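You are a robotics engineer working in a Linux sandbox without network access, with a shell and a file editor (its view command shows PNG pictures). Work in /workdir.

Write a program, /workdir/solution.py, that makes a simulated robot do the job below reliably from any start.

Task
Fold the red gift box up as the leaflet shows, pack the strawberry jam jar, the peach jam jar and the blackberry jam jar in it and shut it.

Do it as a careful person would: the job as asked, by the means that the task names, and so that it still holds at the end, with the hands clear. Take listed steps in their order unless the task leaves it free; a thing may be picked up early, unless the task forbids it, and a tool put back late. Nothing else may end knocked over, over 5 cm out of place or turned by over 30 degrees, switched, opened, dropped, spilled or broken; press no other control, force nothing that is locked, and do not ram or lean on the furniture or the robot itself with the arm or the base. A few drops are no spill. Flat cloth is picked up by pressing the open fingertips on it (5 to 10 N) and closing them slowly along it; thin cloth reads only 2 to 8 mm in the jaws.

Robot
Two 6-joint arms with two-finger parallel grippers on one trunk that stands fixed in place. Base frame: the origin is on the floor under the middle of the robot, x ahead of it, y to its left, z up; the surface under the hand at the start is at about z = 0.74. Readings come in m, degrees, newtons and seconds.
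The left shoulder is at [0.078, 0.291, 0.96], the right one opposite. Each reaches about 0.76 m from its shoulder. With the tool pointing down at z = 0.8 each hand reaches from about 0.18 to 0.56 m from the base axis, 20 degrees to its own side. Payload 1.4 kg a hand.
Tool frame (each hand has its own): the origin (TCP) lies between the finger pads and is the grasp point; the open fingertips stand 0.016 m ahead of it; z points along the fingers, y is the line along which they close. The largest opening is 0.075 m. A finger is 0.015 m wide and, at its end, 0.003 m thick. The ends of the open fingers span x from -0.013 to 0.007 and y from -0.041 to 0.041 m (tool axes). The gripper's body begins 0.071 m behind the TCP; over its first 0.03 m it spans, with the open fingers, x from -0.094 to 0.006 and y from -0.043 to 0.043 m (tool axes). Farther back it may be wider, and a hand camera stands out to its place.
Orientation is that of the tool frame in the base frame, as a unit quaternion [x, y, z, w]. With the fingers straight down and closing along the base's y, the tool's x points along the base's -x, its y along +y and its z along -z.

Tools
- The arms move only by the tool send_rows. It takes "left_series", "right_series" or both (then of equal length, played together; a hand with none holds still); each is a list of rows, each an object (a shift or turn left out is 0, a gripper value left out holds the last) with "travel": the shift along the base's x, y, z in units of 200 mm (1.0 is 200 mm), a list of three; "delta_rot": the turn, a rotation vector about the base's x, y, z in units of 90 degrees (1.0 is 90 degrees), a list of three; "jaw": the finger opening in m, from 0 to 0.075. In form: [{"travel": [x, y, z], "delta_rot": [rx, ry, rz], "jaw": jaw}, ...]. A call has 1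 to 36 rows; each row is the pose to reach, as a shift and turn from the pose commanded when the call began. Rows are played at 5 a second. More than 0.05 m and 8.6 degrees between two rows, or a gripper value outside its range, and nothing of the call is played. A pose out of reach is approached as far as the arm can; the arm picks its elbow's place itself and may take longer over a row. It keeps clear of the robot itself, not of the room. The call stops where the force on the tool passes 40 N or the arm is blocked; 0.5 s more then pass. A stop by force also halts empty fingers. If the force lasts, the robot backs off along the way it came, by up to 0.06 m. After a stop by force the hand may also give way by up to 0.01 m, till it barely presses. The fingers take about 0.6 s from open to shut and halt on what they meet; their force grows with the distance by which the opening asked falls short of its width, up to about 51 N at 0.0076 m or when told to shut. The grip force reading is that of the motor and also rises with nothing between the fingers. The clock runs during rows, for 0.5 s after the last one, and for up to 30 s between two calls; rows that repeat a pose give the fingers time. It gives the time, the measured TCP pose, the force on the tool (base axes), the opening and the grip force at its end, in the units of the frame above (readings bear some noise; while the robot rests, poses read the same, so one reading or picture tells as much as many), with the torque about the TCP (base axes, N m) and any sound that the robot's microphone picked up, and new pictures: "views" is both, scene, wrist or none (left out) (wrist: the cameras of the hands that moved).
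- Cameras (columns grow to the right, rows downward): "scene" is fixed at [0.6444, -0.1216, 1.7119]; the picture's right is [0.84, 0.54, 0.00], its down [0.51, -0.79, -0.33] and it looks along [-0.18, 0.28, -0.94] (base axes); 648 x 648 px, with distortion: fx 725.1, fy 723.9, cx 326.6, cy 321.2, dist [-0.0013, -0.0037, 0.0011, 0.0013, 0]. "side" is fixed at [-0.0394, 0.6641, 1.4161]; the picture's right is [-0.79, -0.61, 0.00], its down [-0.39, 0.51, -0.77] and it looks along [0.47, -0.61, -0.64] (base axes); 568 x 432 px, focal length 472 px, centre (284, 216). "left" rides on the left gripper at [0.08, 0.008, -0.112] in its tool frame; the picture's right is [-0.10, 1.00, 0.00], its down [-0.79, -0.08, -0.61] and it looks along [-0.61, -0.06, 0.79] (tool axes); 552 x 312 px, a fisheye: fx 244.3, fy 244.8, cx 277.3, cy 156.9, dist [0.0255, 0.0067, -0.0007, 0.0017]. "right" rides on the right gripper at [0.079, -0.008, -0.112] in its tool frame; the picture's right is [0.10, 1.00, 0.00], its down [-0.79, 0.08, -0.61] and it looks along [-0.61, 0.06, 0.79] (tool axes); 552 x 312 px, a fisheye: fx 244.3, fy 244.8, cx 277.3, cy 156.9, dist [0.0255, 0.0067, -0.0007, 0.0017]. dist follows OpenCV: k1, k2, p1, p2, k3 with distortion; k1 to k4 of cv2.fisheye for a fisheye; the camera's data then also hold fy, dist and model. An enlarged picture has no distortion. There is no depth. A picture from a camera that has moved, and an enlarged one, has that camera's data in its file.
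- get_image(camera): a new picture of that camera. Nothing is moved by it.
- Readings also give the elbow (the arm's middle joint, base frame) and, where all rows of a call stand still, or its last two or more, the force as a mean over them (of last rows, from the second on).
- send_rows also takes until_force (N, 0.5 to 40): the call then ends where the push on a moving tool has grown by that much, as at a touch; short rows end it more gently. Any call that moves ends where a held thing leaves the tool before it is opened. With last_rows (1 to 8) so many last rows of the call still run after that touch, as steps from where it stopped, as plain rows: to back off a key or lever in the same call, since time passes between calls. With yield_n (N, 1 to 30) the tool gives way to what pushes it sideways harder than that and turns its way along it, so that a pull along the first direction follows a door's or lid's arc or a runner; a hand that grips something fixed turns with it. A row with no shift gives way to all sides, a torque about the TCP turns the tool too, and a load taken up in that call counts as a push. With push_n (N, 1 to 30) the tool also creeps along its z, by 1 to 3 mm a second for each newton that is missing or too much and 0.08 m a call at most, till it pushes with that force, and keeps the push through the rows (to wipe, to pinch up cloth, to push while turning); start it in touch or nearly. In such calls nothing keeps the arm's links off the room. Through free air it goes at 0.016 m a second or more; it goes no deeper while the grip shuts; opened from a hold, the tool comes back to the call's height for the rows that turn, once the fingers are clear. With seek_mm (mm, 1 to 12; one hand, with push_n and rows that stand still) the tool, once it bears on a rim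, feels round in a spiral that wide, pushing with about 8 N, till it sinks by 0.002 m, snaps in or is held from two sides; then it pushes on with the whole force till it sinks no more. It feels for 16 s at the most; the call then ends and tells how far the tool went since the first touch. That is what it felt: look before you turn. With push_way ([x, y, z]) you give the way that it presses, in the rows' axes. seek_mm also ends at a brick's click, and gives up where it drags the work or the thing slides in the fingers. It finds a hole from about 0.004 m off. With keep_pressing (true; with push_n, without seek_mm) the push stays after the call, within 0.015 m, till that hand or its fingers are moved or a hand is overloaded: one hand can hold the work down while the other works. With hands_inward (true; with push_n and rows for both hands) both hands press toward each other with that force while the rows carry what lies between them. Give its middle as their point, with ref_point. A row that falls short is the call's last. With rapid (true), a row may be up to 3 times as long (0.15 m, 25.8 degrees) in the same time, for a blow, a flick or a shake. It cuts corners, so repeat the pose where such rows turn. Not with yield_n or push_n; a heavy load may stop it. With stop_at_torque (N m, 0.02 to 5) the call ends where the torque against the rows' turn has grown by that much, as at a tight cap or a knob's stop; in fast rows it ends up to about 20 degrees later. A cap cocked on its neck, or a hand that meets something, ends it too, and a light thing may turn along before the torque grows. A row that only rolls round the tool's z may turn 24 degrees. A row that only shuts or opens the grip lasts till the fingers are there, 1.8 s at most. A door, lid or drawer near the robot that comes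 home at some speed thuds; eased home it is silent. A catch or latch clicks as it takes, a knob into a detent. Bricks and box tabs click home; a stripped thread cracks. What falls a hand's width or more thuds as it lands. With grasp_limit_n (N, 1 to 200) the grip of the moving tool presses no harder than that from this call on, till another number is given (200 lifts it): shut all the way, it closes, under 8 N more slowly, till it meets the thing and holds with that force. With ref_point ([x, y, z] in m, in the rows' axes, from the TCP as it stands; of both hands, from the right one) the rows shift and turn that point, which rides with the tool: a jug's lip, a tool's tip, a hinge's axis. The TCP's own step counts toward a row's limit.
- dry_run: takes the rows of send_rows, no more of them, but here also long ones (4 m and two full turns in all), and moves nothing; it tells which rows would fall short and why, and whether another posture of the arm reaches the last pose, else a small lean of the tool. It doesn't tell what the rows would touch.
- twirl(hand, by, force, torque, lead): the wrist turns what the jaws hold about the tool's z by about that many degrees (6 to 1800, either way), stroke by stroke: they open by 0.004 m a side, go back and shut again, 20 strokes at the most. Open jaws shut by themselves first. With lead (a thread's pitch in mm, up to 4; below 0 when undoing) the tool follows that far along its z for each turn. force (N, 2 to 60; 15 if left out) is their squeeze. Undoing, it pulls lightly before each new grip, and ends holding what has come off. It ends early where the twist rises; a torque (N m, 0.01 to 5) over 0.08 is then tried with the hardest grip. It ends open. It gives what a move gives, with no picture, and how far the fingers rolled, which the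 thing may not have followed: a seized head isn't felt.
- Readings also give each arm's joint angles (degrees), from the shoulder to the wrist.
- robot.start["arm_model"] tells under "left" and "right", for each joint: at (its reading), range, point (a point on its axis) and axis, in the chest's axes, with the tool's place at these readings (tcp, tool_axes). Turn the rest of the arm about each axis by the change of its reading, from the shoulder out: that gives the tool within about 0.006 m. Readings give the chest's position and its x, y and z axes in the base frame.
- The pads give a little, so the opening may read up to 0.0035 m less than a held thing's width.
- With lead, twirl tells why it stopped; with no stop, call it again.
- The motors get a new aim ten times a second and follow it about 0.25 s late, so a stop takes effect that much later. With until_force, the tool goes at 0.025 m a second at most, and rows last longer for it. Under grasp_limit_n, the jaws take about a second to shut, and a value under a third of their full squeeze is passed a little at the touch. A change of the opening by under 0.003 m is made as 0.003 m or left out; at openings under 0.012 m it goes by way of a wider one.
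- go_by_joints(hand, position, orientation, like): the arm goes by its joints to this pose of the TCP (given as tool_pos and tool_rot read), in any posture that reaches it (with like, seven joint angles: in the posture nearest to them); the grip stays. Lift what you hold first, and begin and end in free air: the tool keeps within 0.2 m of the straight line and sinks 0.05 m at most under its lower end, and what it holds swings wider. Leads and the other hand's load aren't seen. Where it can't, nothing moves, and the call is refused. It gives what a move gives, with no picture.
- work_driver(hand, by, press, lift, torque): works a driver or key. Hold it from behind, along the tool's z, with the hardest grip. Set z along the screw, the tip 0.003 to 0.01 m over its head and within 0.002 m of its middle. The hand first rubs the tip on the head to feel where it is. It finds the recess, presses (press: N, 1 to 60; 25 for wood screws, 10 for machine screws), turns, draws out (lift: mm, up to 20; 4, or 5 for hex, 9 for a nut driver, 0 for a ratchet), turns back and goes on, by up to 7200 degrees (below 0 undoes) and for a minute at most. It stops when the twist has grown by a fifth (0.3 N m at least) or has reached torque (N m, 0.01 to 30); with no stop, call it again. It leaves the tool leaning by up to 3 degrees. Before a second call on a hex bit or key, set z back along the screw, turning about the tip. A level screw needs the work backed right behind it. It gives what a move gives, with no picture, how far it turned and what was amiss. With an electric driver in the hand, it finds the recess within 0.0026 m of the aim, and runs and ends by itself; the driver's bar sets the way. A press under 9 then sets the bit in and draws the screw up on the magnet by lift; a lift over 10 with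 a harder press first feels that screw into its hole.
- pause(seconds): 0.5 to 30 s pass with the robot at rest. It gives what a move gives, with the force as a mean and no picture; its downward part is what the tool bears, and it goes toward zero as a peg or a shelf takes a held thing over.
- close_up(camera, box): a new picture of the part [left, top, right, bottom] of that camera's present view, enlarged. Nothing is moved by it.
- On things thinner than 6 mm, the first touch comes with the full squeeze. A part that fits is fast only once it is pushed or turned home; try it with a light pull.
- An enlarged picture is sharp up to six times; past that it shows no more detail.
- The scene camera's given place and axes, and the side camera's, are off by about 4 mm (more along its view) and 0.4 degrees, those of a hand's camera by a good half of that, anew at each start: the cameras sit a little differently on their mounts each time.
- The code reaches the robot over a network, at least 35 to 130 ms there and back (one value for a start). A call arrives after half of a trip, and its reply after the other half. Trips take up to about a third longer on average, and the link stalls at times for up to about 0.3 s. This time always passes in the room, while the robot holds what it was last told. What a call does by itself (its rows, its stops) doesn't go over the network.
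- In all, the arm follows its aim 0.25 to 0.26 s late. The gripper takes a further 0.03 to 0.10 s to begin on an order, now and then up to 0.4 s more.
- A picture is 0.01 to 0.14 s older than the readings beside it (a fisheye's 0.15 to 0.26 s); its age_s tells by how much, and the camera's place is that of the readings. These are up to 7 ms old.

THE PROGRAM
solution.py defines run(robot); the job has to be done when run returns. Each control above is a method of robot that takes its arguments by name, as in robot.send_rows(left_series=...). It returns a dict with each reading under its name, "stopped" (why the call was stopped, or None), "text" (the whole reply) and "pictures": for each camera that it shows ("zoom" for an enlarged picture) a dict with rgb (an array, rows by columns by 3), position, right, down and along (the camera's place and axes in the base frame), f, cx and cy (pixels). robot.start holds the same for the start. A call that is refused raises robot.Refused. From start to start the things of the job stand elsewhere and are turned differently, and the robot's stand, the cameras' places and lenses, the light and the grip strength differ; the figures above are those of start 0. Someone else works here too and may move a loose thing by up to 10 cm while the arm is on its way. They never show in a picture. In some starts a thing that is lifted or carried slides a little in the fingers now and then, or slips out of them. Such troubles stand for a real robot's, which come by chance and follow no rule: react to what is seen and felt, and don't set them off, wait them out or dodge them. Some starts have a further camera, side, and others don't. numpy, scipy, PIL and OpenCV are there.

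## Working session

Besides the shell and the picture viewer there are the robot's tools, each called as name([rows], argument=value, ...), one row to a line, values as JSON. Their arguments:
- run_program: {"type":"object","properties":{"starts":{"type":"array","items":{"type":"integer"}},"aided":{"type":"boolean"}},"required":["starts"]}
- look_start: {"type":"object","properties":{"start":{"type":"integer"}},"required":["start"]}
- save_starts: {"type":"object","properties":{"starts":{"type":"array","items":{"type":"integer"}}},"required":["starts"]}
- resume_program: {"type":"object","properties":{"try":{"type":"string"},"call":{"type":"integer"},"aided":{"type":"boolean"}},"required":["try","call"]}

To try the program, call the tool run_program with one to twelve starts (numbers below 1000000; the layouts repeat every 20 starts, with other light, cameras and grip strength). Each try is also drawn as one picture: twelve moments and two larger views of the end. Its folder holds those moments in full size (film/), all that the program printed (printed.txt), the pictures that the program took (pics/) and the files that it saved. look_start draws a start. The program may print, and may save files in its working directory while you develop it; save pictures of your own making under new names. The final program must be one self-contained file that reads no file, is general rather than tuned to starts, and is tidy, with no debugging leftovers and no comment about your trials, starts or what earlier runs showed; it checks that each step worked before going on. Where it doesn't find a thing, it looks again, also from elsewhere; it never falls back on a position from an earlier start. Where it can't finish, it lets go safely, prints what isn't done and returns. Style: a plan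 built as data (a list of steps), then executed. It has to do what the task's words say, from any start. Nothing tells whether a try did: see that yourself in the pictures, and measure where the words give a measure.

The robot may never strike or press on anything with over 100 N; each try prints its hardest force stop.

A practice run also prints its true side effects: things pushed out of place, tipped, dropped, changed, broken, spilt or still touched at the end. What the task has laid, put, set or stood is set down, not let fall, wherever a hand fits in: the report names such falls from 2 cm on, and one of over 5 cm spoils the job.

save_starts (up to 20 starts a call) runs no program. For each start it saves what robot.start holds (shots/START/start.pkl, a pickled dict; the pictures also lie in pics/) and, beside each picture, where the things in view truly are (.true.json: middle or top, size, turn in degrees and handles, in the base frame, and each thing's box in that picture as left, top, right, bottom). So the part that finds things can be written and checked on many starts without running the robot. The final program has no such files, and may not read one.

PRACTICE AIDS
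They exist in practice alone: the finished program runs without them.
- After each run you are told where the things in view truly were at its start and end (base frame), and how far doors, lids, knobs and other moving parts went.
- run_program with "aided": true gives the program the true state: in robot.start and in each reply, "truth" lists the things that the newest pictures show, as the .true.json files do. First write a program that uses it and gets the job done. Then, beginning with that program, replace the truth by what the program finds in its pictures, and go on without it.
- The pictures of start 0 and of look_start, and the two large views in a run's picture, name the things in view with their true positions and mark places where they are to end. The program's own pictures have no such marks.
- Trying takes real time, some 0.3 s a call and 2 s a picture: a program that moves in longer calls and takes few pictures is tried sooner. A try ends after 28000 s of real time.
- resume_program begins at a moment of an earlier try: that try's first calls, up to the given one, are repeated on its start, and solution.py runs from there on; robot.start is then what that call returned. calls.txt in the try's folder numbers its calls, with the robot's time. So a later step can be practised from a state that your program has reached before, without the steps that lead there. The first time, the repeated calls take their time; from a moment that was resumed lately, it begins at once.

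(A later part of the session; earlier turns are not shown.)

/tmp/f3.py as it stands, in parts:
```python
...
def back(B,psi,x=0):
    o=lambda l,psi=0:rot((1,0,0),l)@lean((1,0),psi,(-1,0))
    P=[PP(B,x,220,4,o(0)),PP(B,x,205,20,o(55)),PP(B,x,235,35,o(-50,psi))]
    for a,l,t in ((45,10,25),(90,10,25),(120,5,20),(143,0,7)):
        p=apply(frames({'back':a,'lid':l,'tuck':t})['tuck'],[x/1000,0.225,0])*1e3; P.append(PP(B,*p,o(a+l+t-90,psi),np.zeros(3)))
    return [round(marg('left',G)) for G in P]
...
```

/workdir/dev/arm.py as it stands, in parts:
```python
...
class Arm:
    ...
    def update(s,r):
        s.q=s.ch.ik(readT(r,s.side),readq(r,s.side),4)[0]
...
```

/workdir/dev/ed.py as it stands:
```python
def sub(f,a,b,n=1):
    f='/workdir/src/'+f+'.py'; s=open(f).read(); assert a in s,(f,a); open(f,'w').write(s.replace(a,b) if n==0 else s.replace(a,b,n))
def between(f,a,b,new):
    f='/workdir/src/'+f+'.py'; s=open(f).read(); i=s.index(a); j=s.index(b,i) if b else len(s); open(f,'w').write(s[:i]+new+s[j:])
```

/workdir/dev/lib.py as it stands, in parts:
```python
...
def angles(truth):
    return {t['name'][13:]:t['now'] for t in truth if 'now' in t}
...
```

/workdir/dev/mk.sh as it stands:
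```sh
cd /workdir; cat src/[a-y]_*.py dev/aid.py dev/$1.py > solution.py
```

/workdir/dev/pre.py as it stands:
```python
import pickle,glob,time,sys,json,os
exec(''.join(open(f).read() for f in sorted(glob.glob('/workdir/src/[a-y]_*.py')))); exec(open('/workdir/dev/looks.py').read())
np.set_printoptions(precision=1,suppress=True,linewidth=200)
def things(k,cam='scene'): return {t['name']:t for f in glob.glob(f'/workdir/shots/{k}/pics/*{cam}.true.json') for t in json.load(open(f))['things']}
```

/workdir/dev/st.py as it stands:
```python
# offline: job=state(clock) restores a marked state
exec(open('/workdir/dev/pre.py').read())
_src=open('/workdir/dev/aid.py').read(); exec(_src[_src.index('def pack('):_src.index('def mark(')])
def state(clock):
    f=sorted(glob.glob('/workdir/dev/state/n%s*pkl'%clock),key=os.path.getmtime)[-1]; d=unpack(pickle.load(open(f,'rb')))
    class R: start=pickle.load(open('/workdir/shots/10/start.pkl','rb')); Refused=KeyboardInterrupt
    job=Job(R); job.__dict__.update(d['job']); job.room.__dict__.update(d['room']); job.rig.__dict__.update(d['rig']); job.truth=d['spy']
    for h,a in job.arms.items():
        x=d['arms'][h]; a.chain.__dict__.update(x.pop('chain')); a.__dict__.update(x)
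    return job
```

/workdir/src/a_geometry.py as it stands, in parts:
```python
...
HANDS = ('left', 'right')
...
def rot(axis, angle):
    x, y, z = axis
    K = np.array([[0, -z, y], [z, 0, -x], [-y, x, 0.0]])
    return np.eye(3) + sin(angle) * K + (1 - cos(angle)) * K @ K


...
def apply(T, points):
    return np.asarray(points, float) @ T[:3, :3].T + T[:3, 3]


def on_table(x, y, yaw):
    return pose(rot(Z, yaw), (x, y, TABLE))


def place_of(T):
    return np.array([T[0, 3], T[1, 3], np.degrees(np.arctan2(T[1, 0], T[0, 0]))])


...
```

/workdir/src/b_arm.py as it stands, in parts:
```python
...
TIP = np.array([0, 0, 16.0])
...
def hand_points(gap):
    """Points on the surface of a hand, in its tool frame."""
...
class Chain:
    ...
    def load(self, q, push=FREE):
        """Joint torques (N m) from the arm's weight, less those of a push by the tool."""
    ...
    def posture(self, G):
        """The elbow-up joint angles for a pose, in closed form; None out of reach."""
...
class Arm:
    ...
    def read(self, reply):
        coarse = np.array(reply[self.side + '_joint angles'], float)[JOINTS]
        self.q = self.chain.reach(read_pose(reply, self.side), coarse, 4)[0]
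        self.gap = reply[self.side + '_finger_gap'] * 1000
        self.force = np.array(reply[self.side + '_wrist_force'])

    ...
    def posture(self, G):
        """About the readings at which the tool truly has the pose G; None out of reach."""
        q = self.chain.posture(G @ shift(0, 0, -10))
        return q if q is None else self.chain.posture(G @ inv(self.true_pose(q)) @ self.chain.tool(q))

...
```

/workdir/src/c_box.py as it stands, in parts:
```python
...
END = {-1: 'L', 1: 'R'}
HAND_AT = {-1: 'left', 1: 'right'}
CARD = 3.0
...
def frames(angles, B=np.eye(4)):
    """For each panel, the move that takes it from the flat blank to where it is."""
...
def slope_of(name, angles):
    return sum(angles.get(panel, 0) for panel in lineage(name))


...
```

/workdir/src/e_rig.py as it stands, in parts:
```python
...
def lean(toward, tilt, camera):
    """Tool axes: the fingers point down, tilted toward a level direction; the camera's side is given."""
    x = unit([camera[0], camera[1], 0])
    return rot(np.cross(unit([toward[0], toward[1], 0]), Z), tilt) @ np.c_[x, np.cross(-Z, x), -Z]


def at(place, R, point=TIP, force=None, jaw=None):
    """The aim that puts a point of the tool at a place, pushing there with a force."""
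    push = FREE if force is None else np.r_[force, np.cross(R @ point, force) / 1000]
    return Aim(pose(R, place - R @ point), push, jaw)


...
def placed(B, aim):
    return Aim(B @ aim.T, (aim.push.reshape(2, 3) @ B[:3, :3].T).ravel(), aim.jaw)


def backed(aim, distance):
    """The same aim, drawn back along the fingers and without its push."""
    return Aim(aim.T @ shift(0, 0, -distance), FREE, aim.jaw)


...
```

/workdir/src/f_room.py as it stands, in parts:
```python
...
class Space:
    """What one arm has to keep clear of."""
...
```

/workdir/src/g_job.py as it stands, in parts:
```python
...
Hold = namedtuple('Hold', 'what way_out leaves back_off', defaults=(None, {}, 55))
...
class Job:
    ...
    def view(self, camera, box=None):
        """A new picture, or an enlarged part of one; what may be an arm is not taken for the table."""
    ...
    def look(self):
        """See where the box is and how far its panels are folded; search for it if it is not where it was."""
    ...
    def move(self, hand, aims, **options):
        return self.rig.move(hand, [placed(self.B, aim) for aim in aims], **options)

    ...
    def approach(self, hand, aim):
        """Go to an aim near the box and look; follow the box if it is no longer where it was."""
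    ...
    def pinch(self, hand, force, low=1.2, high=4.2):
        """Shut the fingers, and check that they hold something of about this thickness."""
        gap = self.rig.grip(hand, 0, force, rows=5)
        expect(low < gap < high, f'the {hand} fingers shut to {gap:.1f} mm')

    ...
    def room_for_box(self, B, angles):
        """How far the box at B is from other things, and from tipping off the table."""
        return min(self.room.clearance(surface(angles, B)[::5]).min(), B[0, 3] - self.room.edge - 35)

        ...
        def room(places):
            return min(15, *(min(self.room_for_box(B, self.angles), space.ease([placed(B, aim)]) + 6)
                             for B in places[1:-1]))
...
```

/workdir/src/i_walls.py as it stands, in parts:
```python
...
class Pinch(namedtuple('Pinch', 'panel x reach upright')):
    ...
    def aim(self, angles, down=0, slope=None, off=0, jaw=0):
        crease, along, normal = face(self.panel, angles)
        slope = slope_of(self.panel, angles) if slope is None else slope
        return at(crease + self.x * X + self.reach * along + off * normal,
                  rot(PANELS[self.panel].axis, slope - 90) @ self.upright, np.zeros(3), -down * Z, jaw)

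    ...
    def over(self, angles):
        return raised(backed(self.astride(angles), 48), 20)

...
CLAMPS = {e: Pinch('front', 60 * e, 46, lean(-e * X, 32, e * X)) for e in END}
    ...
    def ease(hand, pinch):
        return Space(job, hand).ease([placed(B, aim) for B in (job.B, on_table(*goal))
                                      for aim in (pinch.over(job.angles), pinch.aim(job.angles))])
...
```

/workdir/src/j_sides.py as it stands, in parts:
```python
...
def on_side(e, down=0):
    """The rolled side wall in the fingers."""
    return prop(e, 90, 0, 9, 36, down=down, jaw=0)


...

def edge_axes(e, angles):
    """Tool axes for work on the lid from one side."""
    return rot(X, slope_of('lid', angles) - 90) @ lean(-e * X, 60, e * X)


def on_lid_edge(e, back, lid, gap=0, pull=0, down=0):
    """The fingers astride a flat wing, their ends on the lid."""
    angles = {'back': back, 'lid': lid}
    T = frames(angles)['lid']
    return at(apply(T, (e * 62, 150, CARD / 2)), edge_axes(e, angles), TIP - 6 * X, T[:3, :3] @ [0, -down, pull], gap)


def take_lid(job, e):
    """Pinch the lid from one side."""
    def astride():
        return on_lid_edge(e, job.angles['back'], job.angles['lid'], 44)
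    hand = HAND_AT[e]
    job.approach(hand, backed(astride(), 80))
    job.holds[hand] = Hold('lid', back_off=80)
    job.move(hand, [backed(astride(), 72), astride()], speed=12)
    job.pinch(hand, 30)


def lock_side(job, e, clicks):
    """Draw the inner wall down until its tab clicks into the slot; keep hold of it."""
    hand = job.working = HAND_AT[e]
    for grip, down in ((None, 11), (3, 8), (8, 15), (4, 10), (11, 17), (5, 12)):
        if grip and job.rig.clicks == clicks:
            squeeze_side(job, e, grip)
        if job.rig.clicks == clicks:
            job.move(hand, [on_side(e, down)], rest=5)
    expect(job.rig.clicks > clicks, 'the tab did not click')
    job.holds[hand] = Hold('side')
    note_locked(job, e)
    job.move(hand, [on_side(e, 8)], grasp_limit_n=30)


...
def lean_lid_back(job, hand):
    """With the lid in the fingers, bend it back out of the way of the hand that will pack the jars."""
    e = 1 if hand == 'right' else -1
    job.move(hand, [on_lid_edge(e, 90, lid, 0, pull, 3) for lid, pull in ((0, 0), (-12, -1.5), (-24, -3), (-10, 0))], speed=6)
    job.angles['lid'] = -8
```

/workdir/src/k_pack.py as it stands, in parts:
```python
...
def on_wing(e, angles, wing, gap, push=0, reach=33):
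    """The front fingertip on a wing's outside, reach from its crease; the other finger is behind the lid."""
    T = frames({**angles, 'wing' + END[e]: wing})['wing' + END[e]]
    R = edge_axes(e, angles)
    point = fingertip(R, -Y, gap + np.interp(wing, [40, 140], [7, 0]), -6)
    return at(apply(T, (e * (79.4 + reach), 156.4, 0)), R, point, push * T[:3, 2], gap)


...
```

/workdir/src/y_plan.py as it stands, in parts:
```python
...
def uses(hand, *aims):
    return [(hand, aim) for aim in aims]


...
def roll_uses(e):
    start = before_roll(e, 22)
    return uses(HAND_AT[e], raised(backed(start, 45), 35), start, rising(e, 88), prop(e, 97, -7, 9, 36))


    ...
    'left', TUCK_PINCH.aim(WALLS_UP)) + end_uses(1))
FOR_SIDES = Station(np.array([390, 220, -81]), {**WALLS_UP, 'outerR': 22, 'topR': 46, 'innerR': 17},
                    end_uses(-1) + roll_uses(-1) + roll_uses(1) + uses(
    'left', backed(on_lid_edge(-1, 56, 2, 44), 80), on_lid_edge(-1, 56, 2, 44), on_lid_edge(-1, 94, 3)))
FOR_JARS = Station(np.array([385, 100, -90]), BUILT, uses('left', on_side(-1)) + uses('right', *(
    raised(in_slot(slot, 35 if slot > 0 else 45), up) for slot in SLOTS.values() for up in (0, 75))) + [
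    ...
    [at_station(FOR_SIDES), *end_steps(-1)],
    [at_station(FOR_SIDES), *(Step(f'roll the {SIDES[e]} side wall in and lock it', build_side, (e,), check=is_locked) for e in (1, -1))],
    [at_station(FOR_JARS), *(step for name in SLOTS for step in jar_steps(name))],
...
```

```bash
cd /workdir && cat > /tmp/t1.py <<'E'
exec(open('/workdir/dev/st.py').read())
job=state(716.8); sp={h:Space(job,h) for h in HANDS}
def edge(e,back,lid,gap,tilt,mis,v,flip):
    T=frames({'back':back,'lid':lid})['lid']; R=rot(X,back+lid-90+mis)@lean(-e*X,tilt,flip*e*X)
    return at(apply(T,(e*62,v,1.5)),R,TIP-6*X*flip,None,gap)
for p in ((390,220,-81),(380,210,-86)):
 B=on_table(*p)
 for e in (-1,1):
  h=HAND_AT[e]
  for flip in (1,):
   for mis in (0,12,22):
    out=[]
    for tilt in (50,60,70,80):
     for v in (130,150):
      A=[backed(edge(e,56,2,44,tilt,mis,v,flip),70),edge(e,56,2,44,tilt,mis,v,flip),edge(e,75,3,0,tilt,mis/2,v,flip),edge(e,94,3,0,tilt,0,v,flip)]
      out.append(f"{tilt}/{v}:{sp[h].ease([placed(B,a) for a in A]):.0f},{min(apply(a.T,hand_points(44))[:,2].min() for a in A):.0f}")
    print(p[2],h,mis,*out)
B=on_table(390,220,-81)
for a in (on_lid_edge(-1,70,2),on_lid_edge(-1,80,2),on_lid_edge(-1,94,2)): print(job.arms['left'].posture(B@a.T))
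E
python3 /tmp/t1.py
```

```text
-81 left 0 50/130:-99,50 50/150:-99,67 60/130:-99,41 60/150:-99,58 70/130:-99,16 70/150:-99,33 80/130:-99,-7 80/150:-99,10
-81 left 12 50/130:-99,54 50/150:-99,71 60/130:-99,43 60/150:-99,60 70/130:-99,15 70/150:-99,32 80/130:-99,-11 80/150:-99,6
-81 left 22 50/130:-6,58 50/150:-13,75 60/130:-14,45 60/150:-21,62 70/130:-26,16 70/150:-36,33 80/130:-99,-12 80/150:-99,5
-81 right 0 50/130:-99,50 50/150:-99,67 60/130:-99,41 60/150:-99,58 70/130:-99,16 70/150:-99,33 80/130:-17,-7 80/150:-27,10
-81 right 12 50/130:-99,54 50/150:-99,71 60/130:-99,43 60/150:-99,60 70/130:-99,15 70/150:-99,32 80/130:-3,-11 80/150:-12,6
-81 right 22 50/130:-99,58 50/150:-99,75 60/130:-99,45 60/150:-99,62 70/130:-5,16 70/150:-13,33 80/130:12,-12 80/150:2,5
-86 left 0 50/130:-99,50 50/150:-99,67 60/130:-99,41 60/150:-99,58 70/130:-99,16 70/150:-99,33 80/130:-99,-7 80/150:-99,10
-86 left 12 50/130:-99,54 50/150:-99,71 60/130:-99,43 60/150:-99,60 70/130:-99,15 70/150:-99,32 80/130:-99,-11 80/150:-99,6
-86 left 22 50/130:-10,58 50/150:-18,75 60/130:-19,45 60/150:-29,62 70/130:-34,16 70/150:-99,33 80/130:-99,-12 80/150:-99,5
-86 right 0 50/130:-99,50 50/150:-99,67 60/130:-99,41 60/150:-99,58 70/130:-12,16 70/150:-22,33 80/130:7,-7 80/150:-3,10
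-86 right 12 50/130:-99,54 50/150:-99,71 60/130:-4,43 60/150:-99,60 70/130:13,15 70/150:3,32 80/130:19,-11 80/150:12,6
-86 right 22 50/130:-99,58 50/150:-99,75 60/130:19,45 60/150:11,62 70/130:26,16 70/150:22,33 80/130:21,-12 80/150:21,5
[ -17.2   60.2   59.7   92.6   36.9 -108.6]
[ -18.    47.6   80.5   76.8   35.9 -111.3]
[ -19.5   34.   103.2   57.5   34.  -115.6]
```

```bash
cd /workdir && cat > /tmp/t1.py <<'E'
exec(open('/workdir/dev/st.py').read())
def edge(e,back,lid,gap,tilt,mis,v,flip=1):
    T=frames({'back':back,'lid':lid})['lid']; R=rot(X,back+lid-90+mis)@lean(-e*X,tilt,flip*e*X)
    return at(apply(T,(e*62,v,1.5)),R,TIP-6*X*flip,None,gap)
for c in (716.8,582.0,321.3):
 job=state(c); sp={h:Space(job,h) for h in HANDS}; print('edge',job.room.edge,[j[:2].round() for j in job.room.jars.values()][1])
 for p in ((385,190,-90),(385,160,-90),(385,160,-84),(385,130,-88),(400,160,-90)):
  B=on_table(*p); out=[]
  for mis in (0,10):
    for tilt,v in ((60,150),(60,135),(68,140)):
      A=[backed(edge(1,56,2,44,tilt,mis,v),70),edge(1,56,2,44,tilt,mis,v),edge(1,94,3,0,tilt,0,v),edge(1,90,-24,0,tilt,0,v)]
      out.append(f"{sp['right'].ease([placed(B,a) for a in A]):.0f}")
  U=roll_uses(-1)+roll_uses(1)+uses('right',CLAMPS[1].aim({'front':90}),CLAMPS[1].over({'front':80}))+uses('left',CLAMPS[-1].aim({'front':90}),CLAMPS[-1].over({'front':80}))
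  print(p,*out,'|',*[f'{k}{h[0]}:{v:.0f}' for k,(h,a) in enumerate(U) if (v:=sp[h].ease([placed(B,a)]))<14])
E
python3 /tmp/t1.py
```

```text
edge 145 [ 289. -214.]
(385, 190, -90) -99 -99 -7 2 8 12 |
(385, 160, -90) -99 -99 -1 4 7 17 |
(385, 160, -84) -99 -99 -99 -99 -99 -12 |
(385, 130, -88) -99 -99 -11 -4 -0 14 |
(400, 160, -90) -99 -99 -16 -11 -7 2 |
edge 330 [ 538. -169.]
(385, 190, -90) -99 -99 20 18 24 24 |
(385, 160, -90) -99 -99 16 24 28 20 |
(385, 160, -84) -99 -99 -99 -99 -99 20 |
(385, 130, -88) -99 -99 15 17 24 15 |
(400, 160, -90) -99 -99 19 14 21 22 |
edge 170 [ 384. -266.]
(385, 190, -90) -99 -99 15 -6 6 24 |
(385, 160, -90) -99 -99 19 6 15 23 |
(385, 160, -84) -99 -99 -99 -99 -99 -1 |
(385, 130, -88) -99 -99 3 -12 5 20 |
(400, 160, -90) -99 -99 5 -99 -0 22 |
```

```bash
cd /workdir && python3 - <<'E'
exec(open('/workdir/dev/ed.py').read())
between('j_sides','def edge_axes(','def lock_side(','''def on_lid_edge(e, back, lid, gap=0, pull=0, down=0):
    """The fingers astride a flat wing, their ends on the lid; they do not follow a lid that leans far back."""
    T, askew = frames({'back': back, 'lid': lid})['lid'], max(76 - back - lid, 0) * (gap > 0)
    R = rot(X, back + lid + askew - 90) @ lean(-e * X, 65, e * X)
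    return at(apply(T, (e * 62, 144, CARD / 2 - askew / 3)), R, TIP - 6 * X, T[:3, :3] @ [0, -down, pull], gap + askew)


def take_lid(job, e):
    """Pinch the lid from one side; one that leans far back is first drawn forward."""
    def astride(gap=44):
        return on_lid_edge(e, job.angles['back'], job.angles['lid'], gap)
    hand = HAND_AT[e]
    job.approach(hand, backed(astride(), 80))
    job.holds[hand] = Hold('lid', back_off=80)
    job.move(hand, [backed(astride(), 72), astride()], speed=12, rest=0)
    job.angles['back'] = max(job.angles['back'], 76 - job.angles['lid'])
    job.move(hand, [astride(14)], speed=7)
    job.pinch(hand, 30)


''')
sub('k_pack',"R = edge_axes(e, angles)","R = rot(X, slope_of('lid', angles) - 90) @ lean(-e * X, 60, e * X)")
sub('y_plan',"""'left', backed(on_lid_edge(-1, 56, 2, 44), 80), on_lid_edge(-1, 56, 2, 44), on_lid_edge(-1, 94, 3)))""","""'right', backed(on_lid_edge(1, 56, 2, 44), 80), on_lid_edge(1, 56, 2, 44), on_lid_edge(1, 74, 2),
    on_lid_edge(1, 94, 3)))""")
sub('y_plan',"check=is_locked) for e in (1, -1))","check=is_locked) for e in END)")
sub('y_plan',"uses('left', on_side(-1)) + uses('right', *(","uses('right', on_side(1), *(")
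sub('j_sides',"((0, 0), (-12, -1.5), (-24, -3), (-10, 0))","((0, 0), (-11, -1.5), (-22, -3), (-10, 0))")
E
cat > /tmp/t1.py <<'E'
exec(open('/workdir/dev/st.py').read())
for c in (716.8,582.0,321.3):
 job=state(c); sp={h:Space(job,h) for h in HANDS}; print('edge',job.room.edge)
 for p in ((390,220,-81),(385,205,-86),(385,190,-86),(385,200,-90),(380,180,-84),(395,195,-88)):
  B=on_table(*p); U=FOR_SIDES.uses+uses('right',on_lid_edge(1,90,-22))
  print(p,round(job.room_for_box(B,FOR_SIDES.angles)),*[f'{k}{h[0]}:{v:.0f}' for k,(h,a) in enumerate(U) if (v:=sp[h].ease([placed(B,a)]))<12])
print([round(apply(a.T,hand_points(50))[:,2].min()) for h,a in U[-5:]])
E
python3 /tmp/t1.py
```

```text
edge 145
(390, 220, -81) 99 25r:9 26r:-99 27r:-99 28r:5 30r:-5
(385, 205, -86) 105 26r:-3 27r:-3
(385, 190, -86) 105 26r:2 27r:2
(385, 200, -90) 105 27r:7
(380, 180, -84) 113 26r:1 27r:2
(395, 195, -88) 95 26r:-3 27r:-3
edge 330
(390, 220, -81) 25 26r:-99 27r:-99 30r:9
(385, 205, -86) 20
(385, 190, -86) 20
(385, 200, -90) 20
(380, 180, -84) 15
(395, 195, -88) 30
edge 170
(390, 220, -81) 185 25r:3 26r:-99 27r:-99 28r:-99 30r:-99
(385, 205, -86) 180 26r:12 27r:2
(385, 190, -86) 180 27r:9
(385, 200, -90) 180
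(380, 180, -84) 175 26r:8 27r:6
(395, 195, -88) 190 27r:8
[71, 38, 54, 58, 54]
```

```bash
cd /workdir && sed -i 's/np.array(\[390, 220, -81\])/np.array([383, 202, -89])/' src/y_plan.py && sh dev/mk.sh x2; for s in 10 17; do S=$s python3 dev/dry3.py 2>&1 | tail -5 | cut -c1-600; done
cat > /tmp/t1.py <<'E'
# exercise the real look path offline (mask, former, seen)
exec(open('/workdir/dev/st.py').read())
job=state(582.0); d=load('/workdir/runs/083_start16/look320.pkl')
P=[v.picture for v in d['V']]
job.robot.close_up=lambda **k:dict(pictures=dict(zoom=P[0])); job.robot.get_image=lambda camera:dict(pictures={camera:P[1]})
job.working=None; job.angles.update(outerR=21,innerR=18); job.seen=dict(job.angles); job.seen['front earL']=0
t=time.time(); job.look(); print(time.time()-t,{k:round(v) for k,v in job.angles.items()},{k:round(v) for k,v in job.seen.items()},place_of(job.B))
job.working='left'; v=job.view('left'); print((v.evidence<0).mean())
E
python3 /tmp/t1.py
```

```text
finished
5roll_side/squeeze_side l {'arms': -4}; 6take_jar/pinch r {'room': 0}; 
1[372.226.-4.] 2[385.160.-19.] 3[374.225.-90.] 4[384.202.-89.] 6[385.85.-90.]
sim 693 s, cpu 18 s
finished
2work_through/raise_back l {'trunk': -3}; 5roll_side/squeeze_side l {'arms': -4}; 6take_jar/travel r {'trunk': -18}; 6work_through/take_jar r {'trunk': -18}; 6take_jar/pinch r {'trunk': -18, 'room': 0}; 
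1[334.198.-6.] 2[355.145.-14.] 3[374.225.-90.] 4[373.202.-89.] 6[385.85.-90.]
sim 691 s, cpu 20 s
0.39231443405151367 {'front': 90, 'tuck': 21, 'back': 58, 'lid': -2, 'innerR': 23, 'innerL': 18, 'back earR': 87, 'front earR': 92, 'outerR': 18, 'topR': 48, 'back earL': 89, 'front earL': 94, 'outerL': 10, 'topL': 48} {'front': 90, 'tuck': 21, 'back': 58, 'lid': -2, 'innerR': 23, 'innerL': 18, 'back earR': 87, 'front earR': 92, 'outerR': 18, 'topR': 43, 'back earL': 89, 'front earL': 94, 'outerL': 10, 'topL': 48} [399.5 215.9 -82.8]
0.39593784838350055
```

```bash
cd /workdir; ls; wc -l src/*.py solution.py
```

```text
dev
pics
runs
shots
solution.py
src
start0
   111 src/a_geometry.py
   209 src/b_arm.py
    93 src/c_box.py
   245 src/d_vision.py
   153 src/e_rig.py
   126 src/f_room.py
   240 src/g_job.py
   168 src/h_survey.py
   215 src/i_walls.py
   183 src/j_sides.py
   216 src/k_pack.py
   133 src/y_plan.py
  2210 solution.py
  4302 total
```

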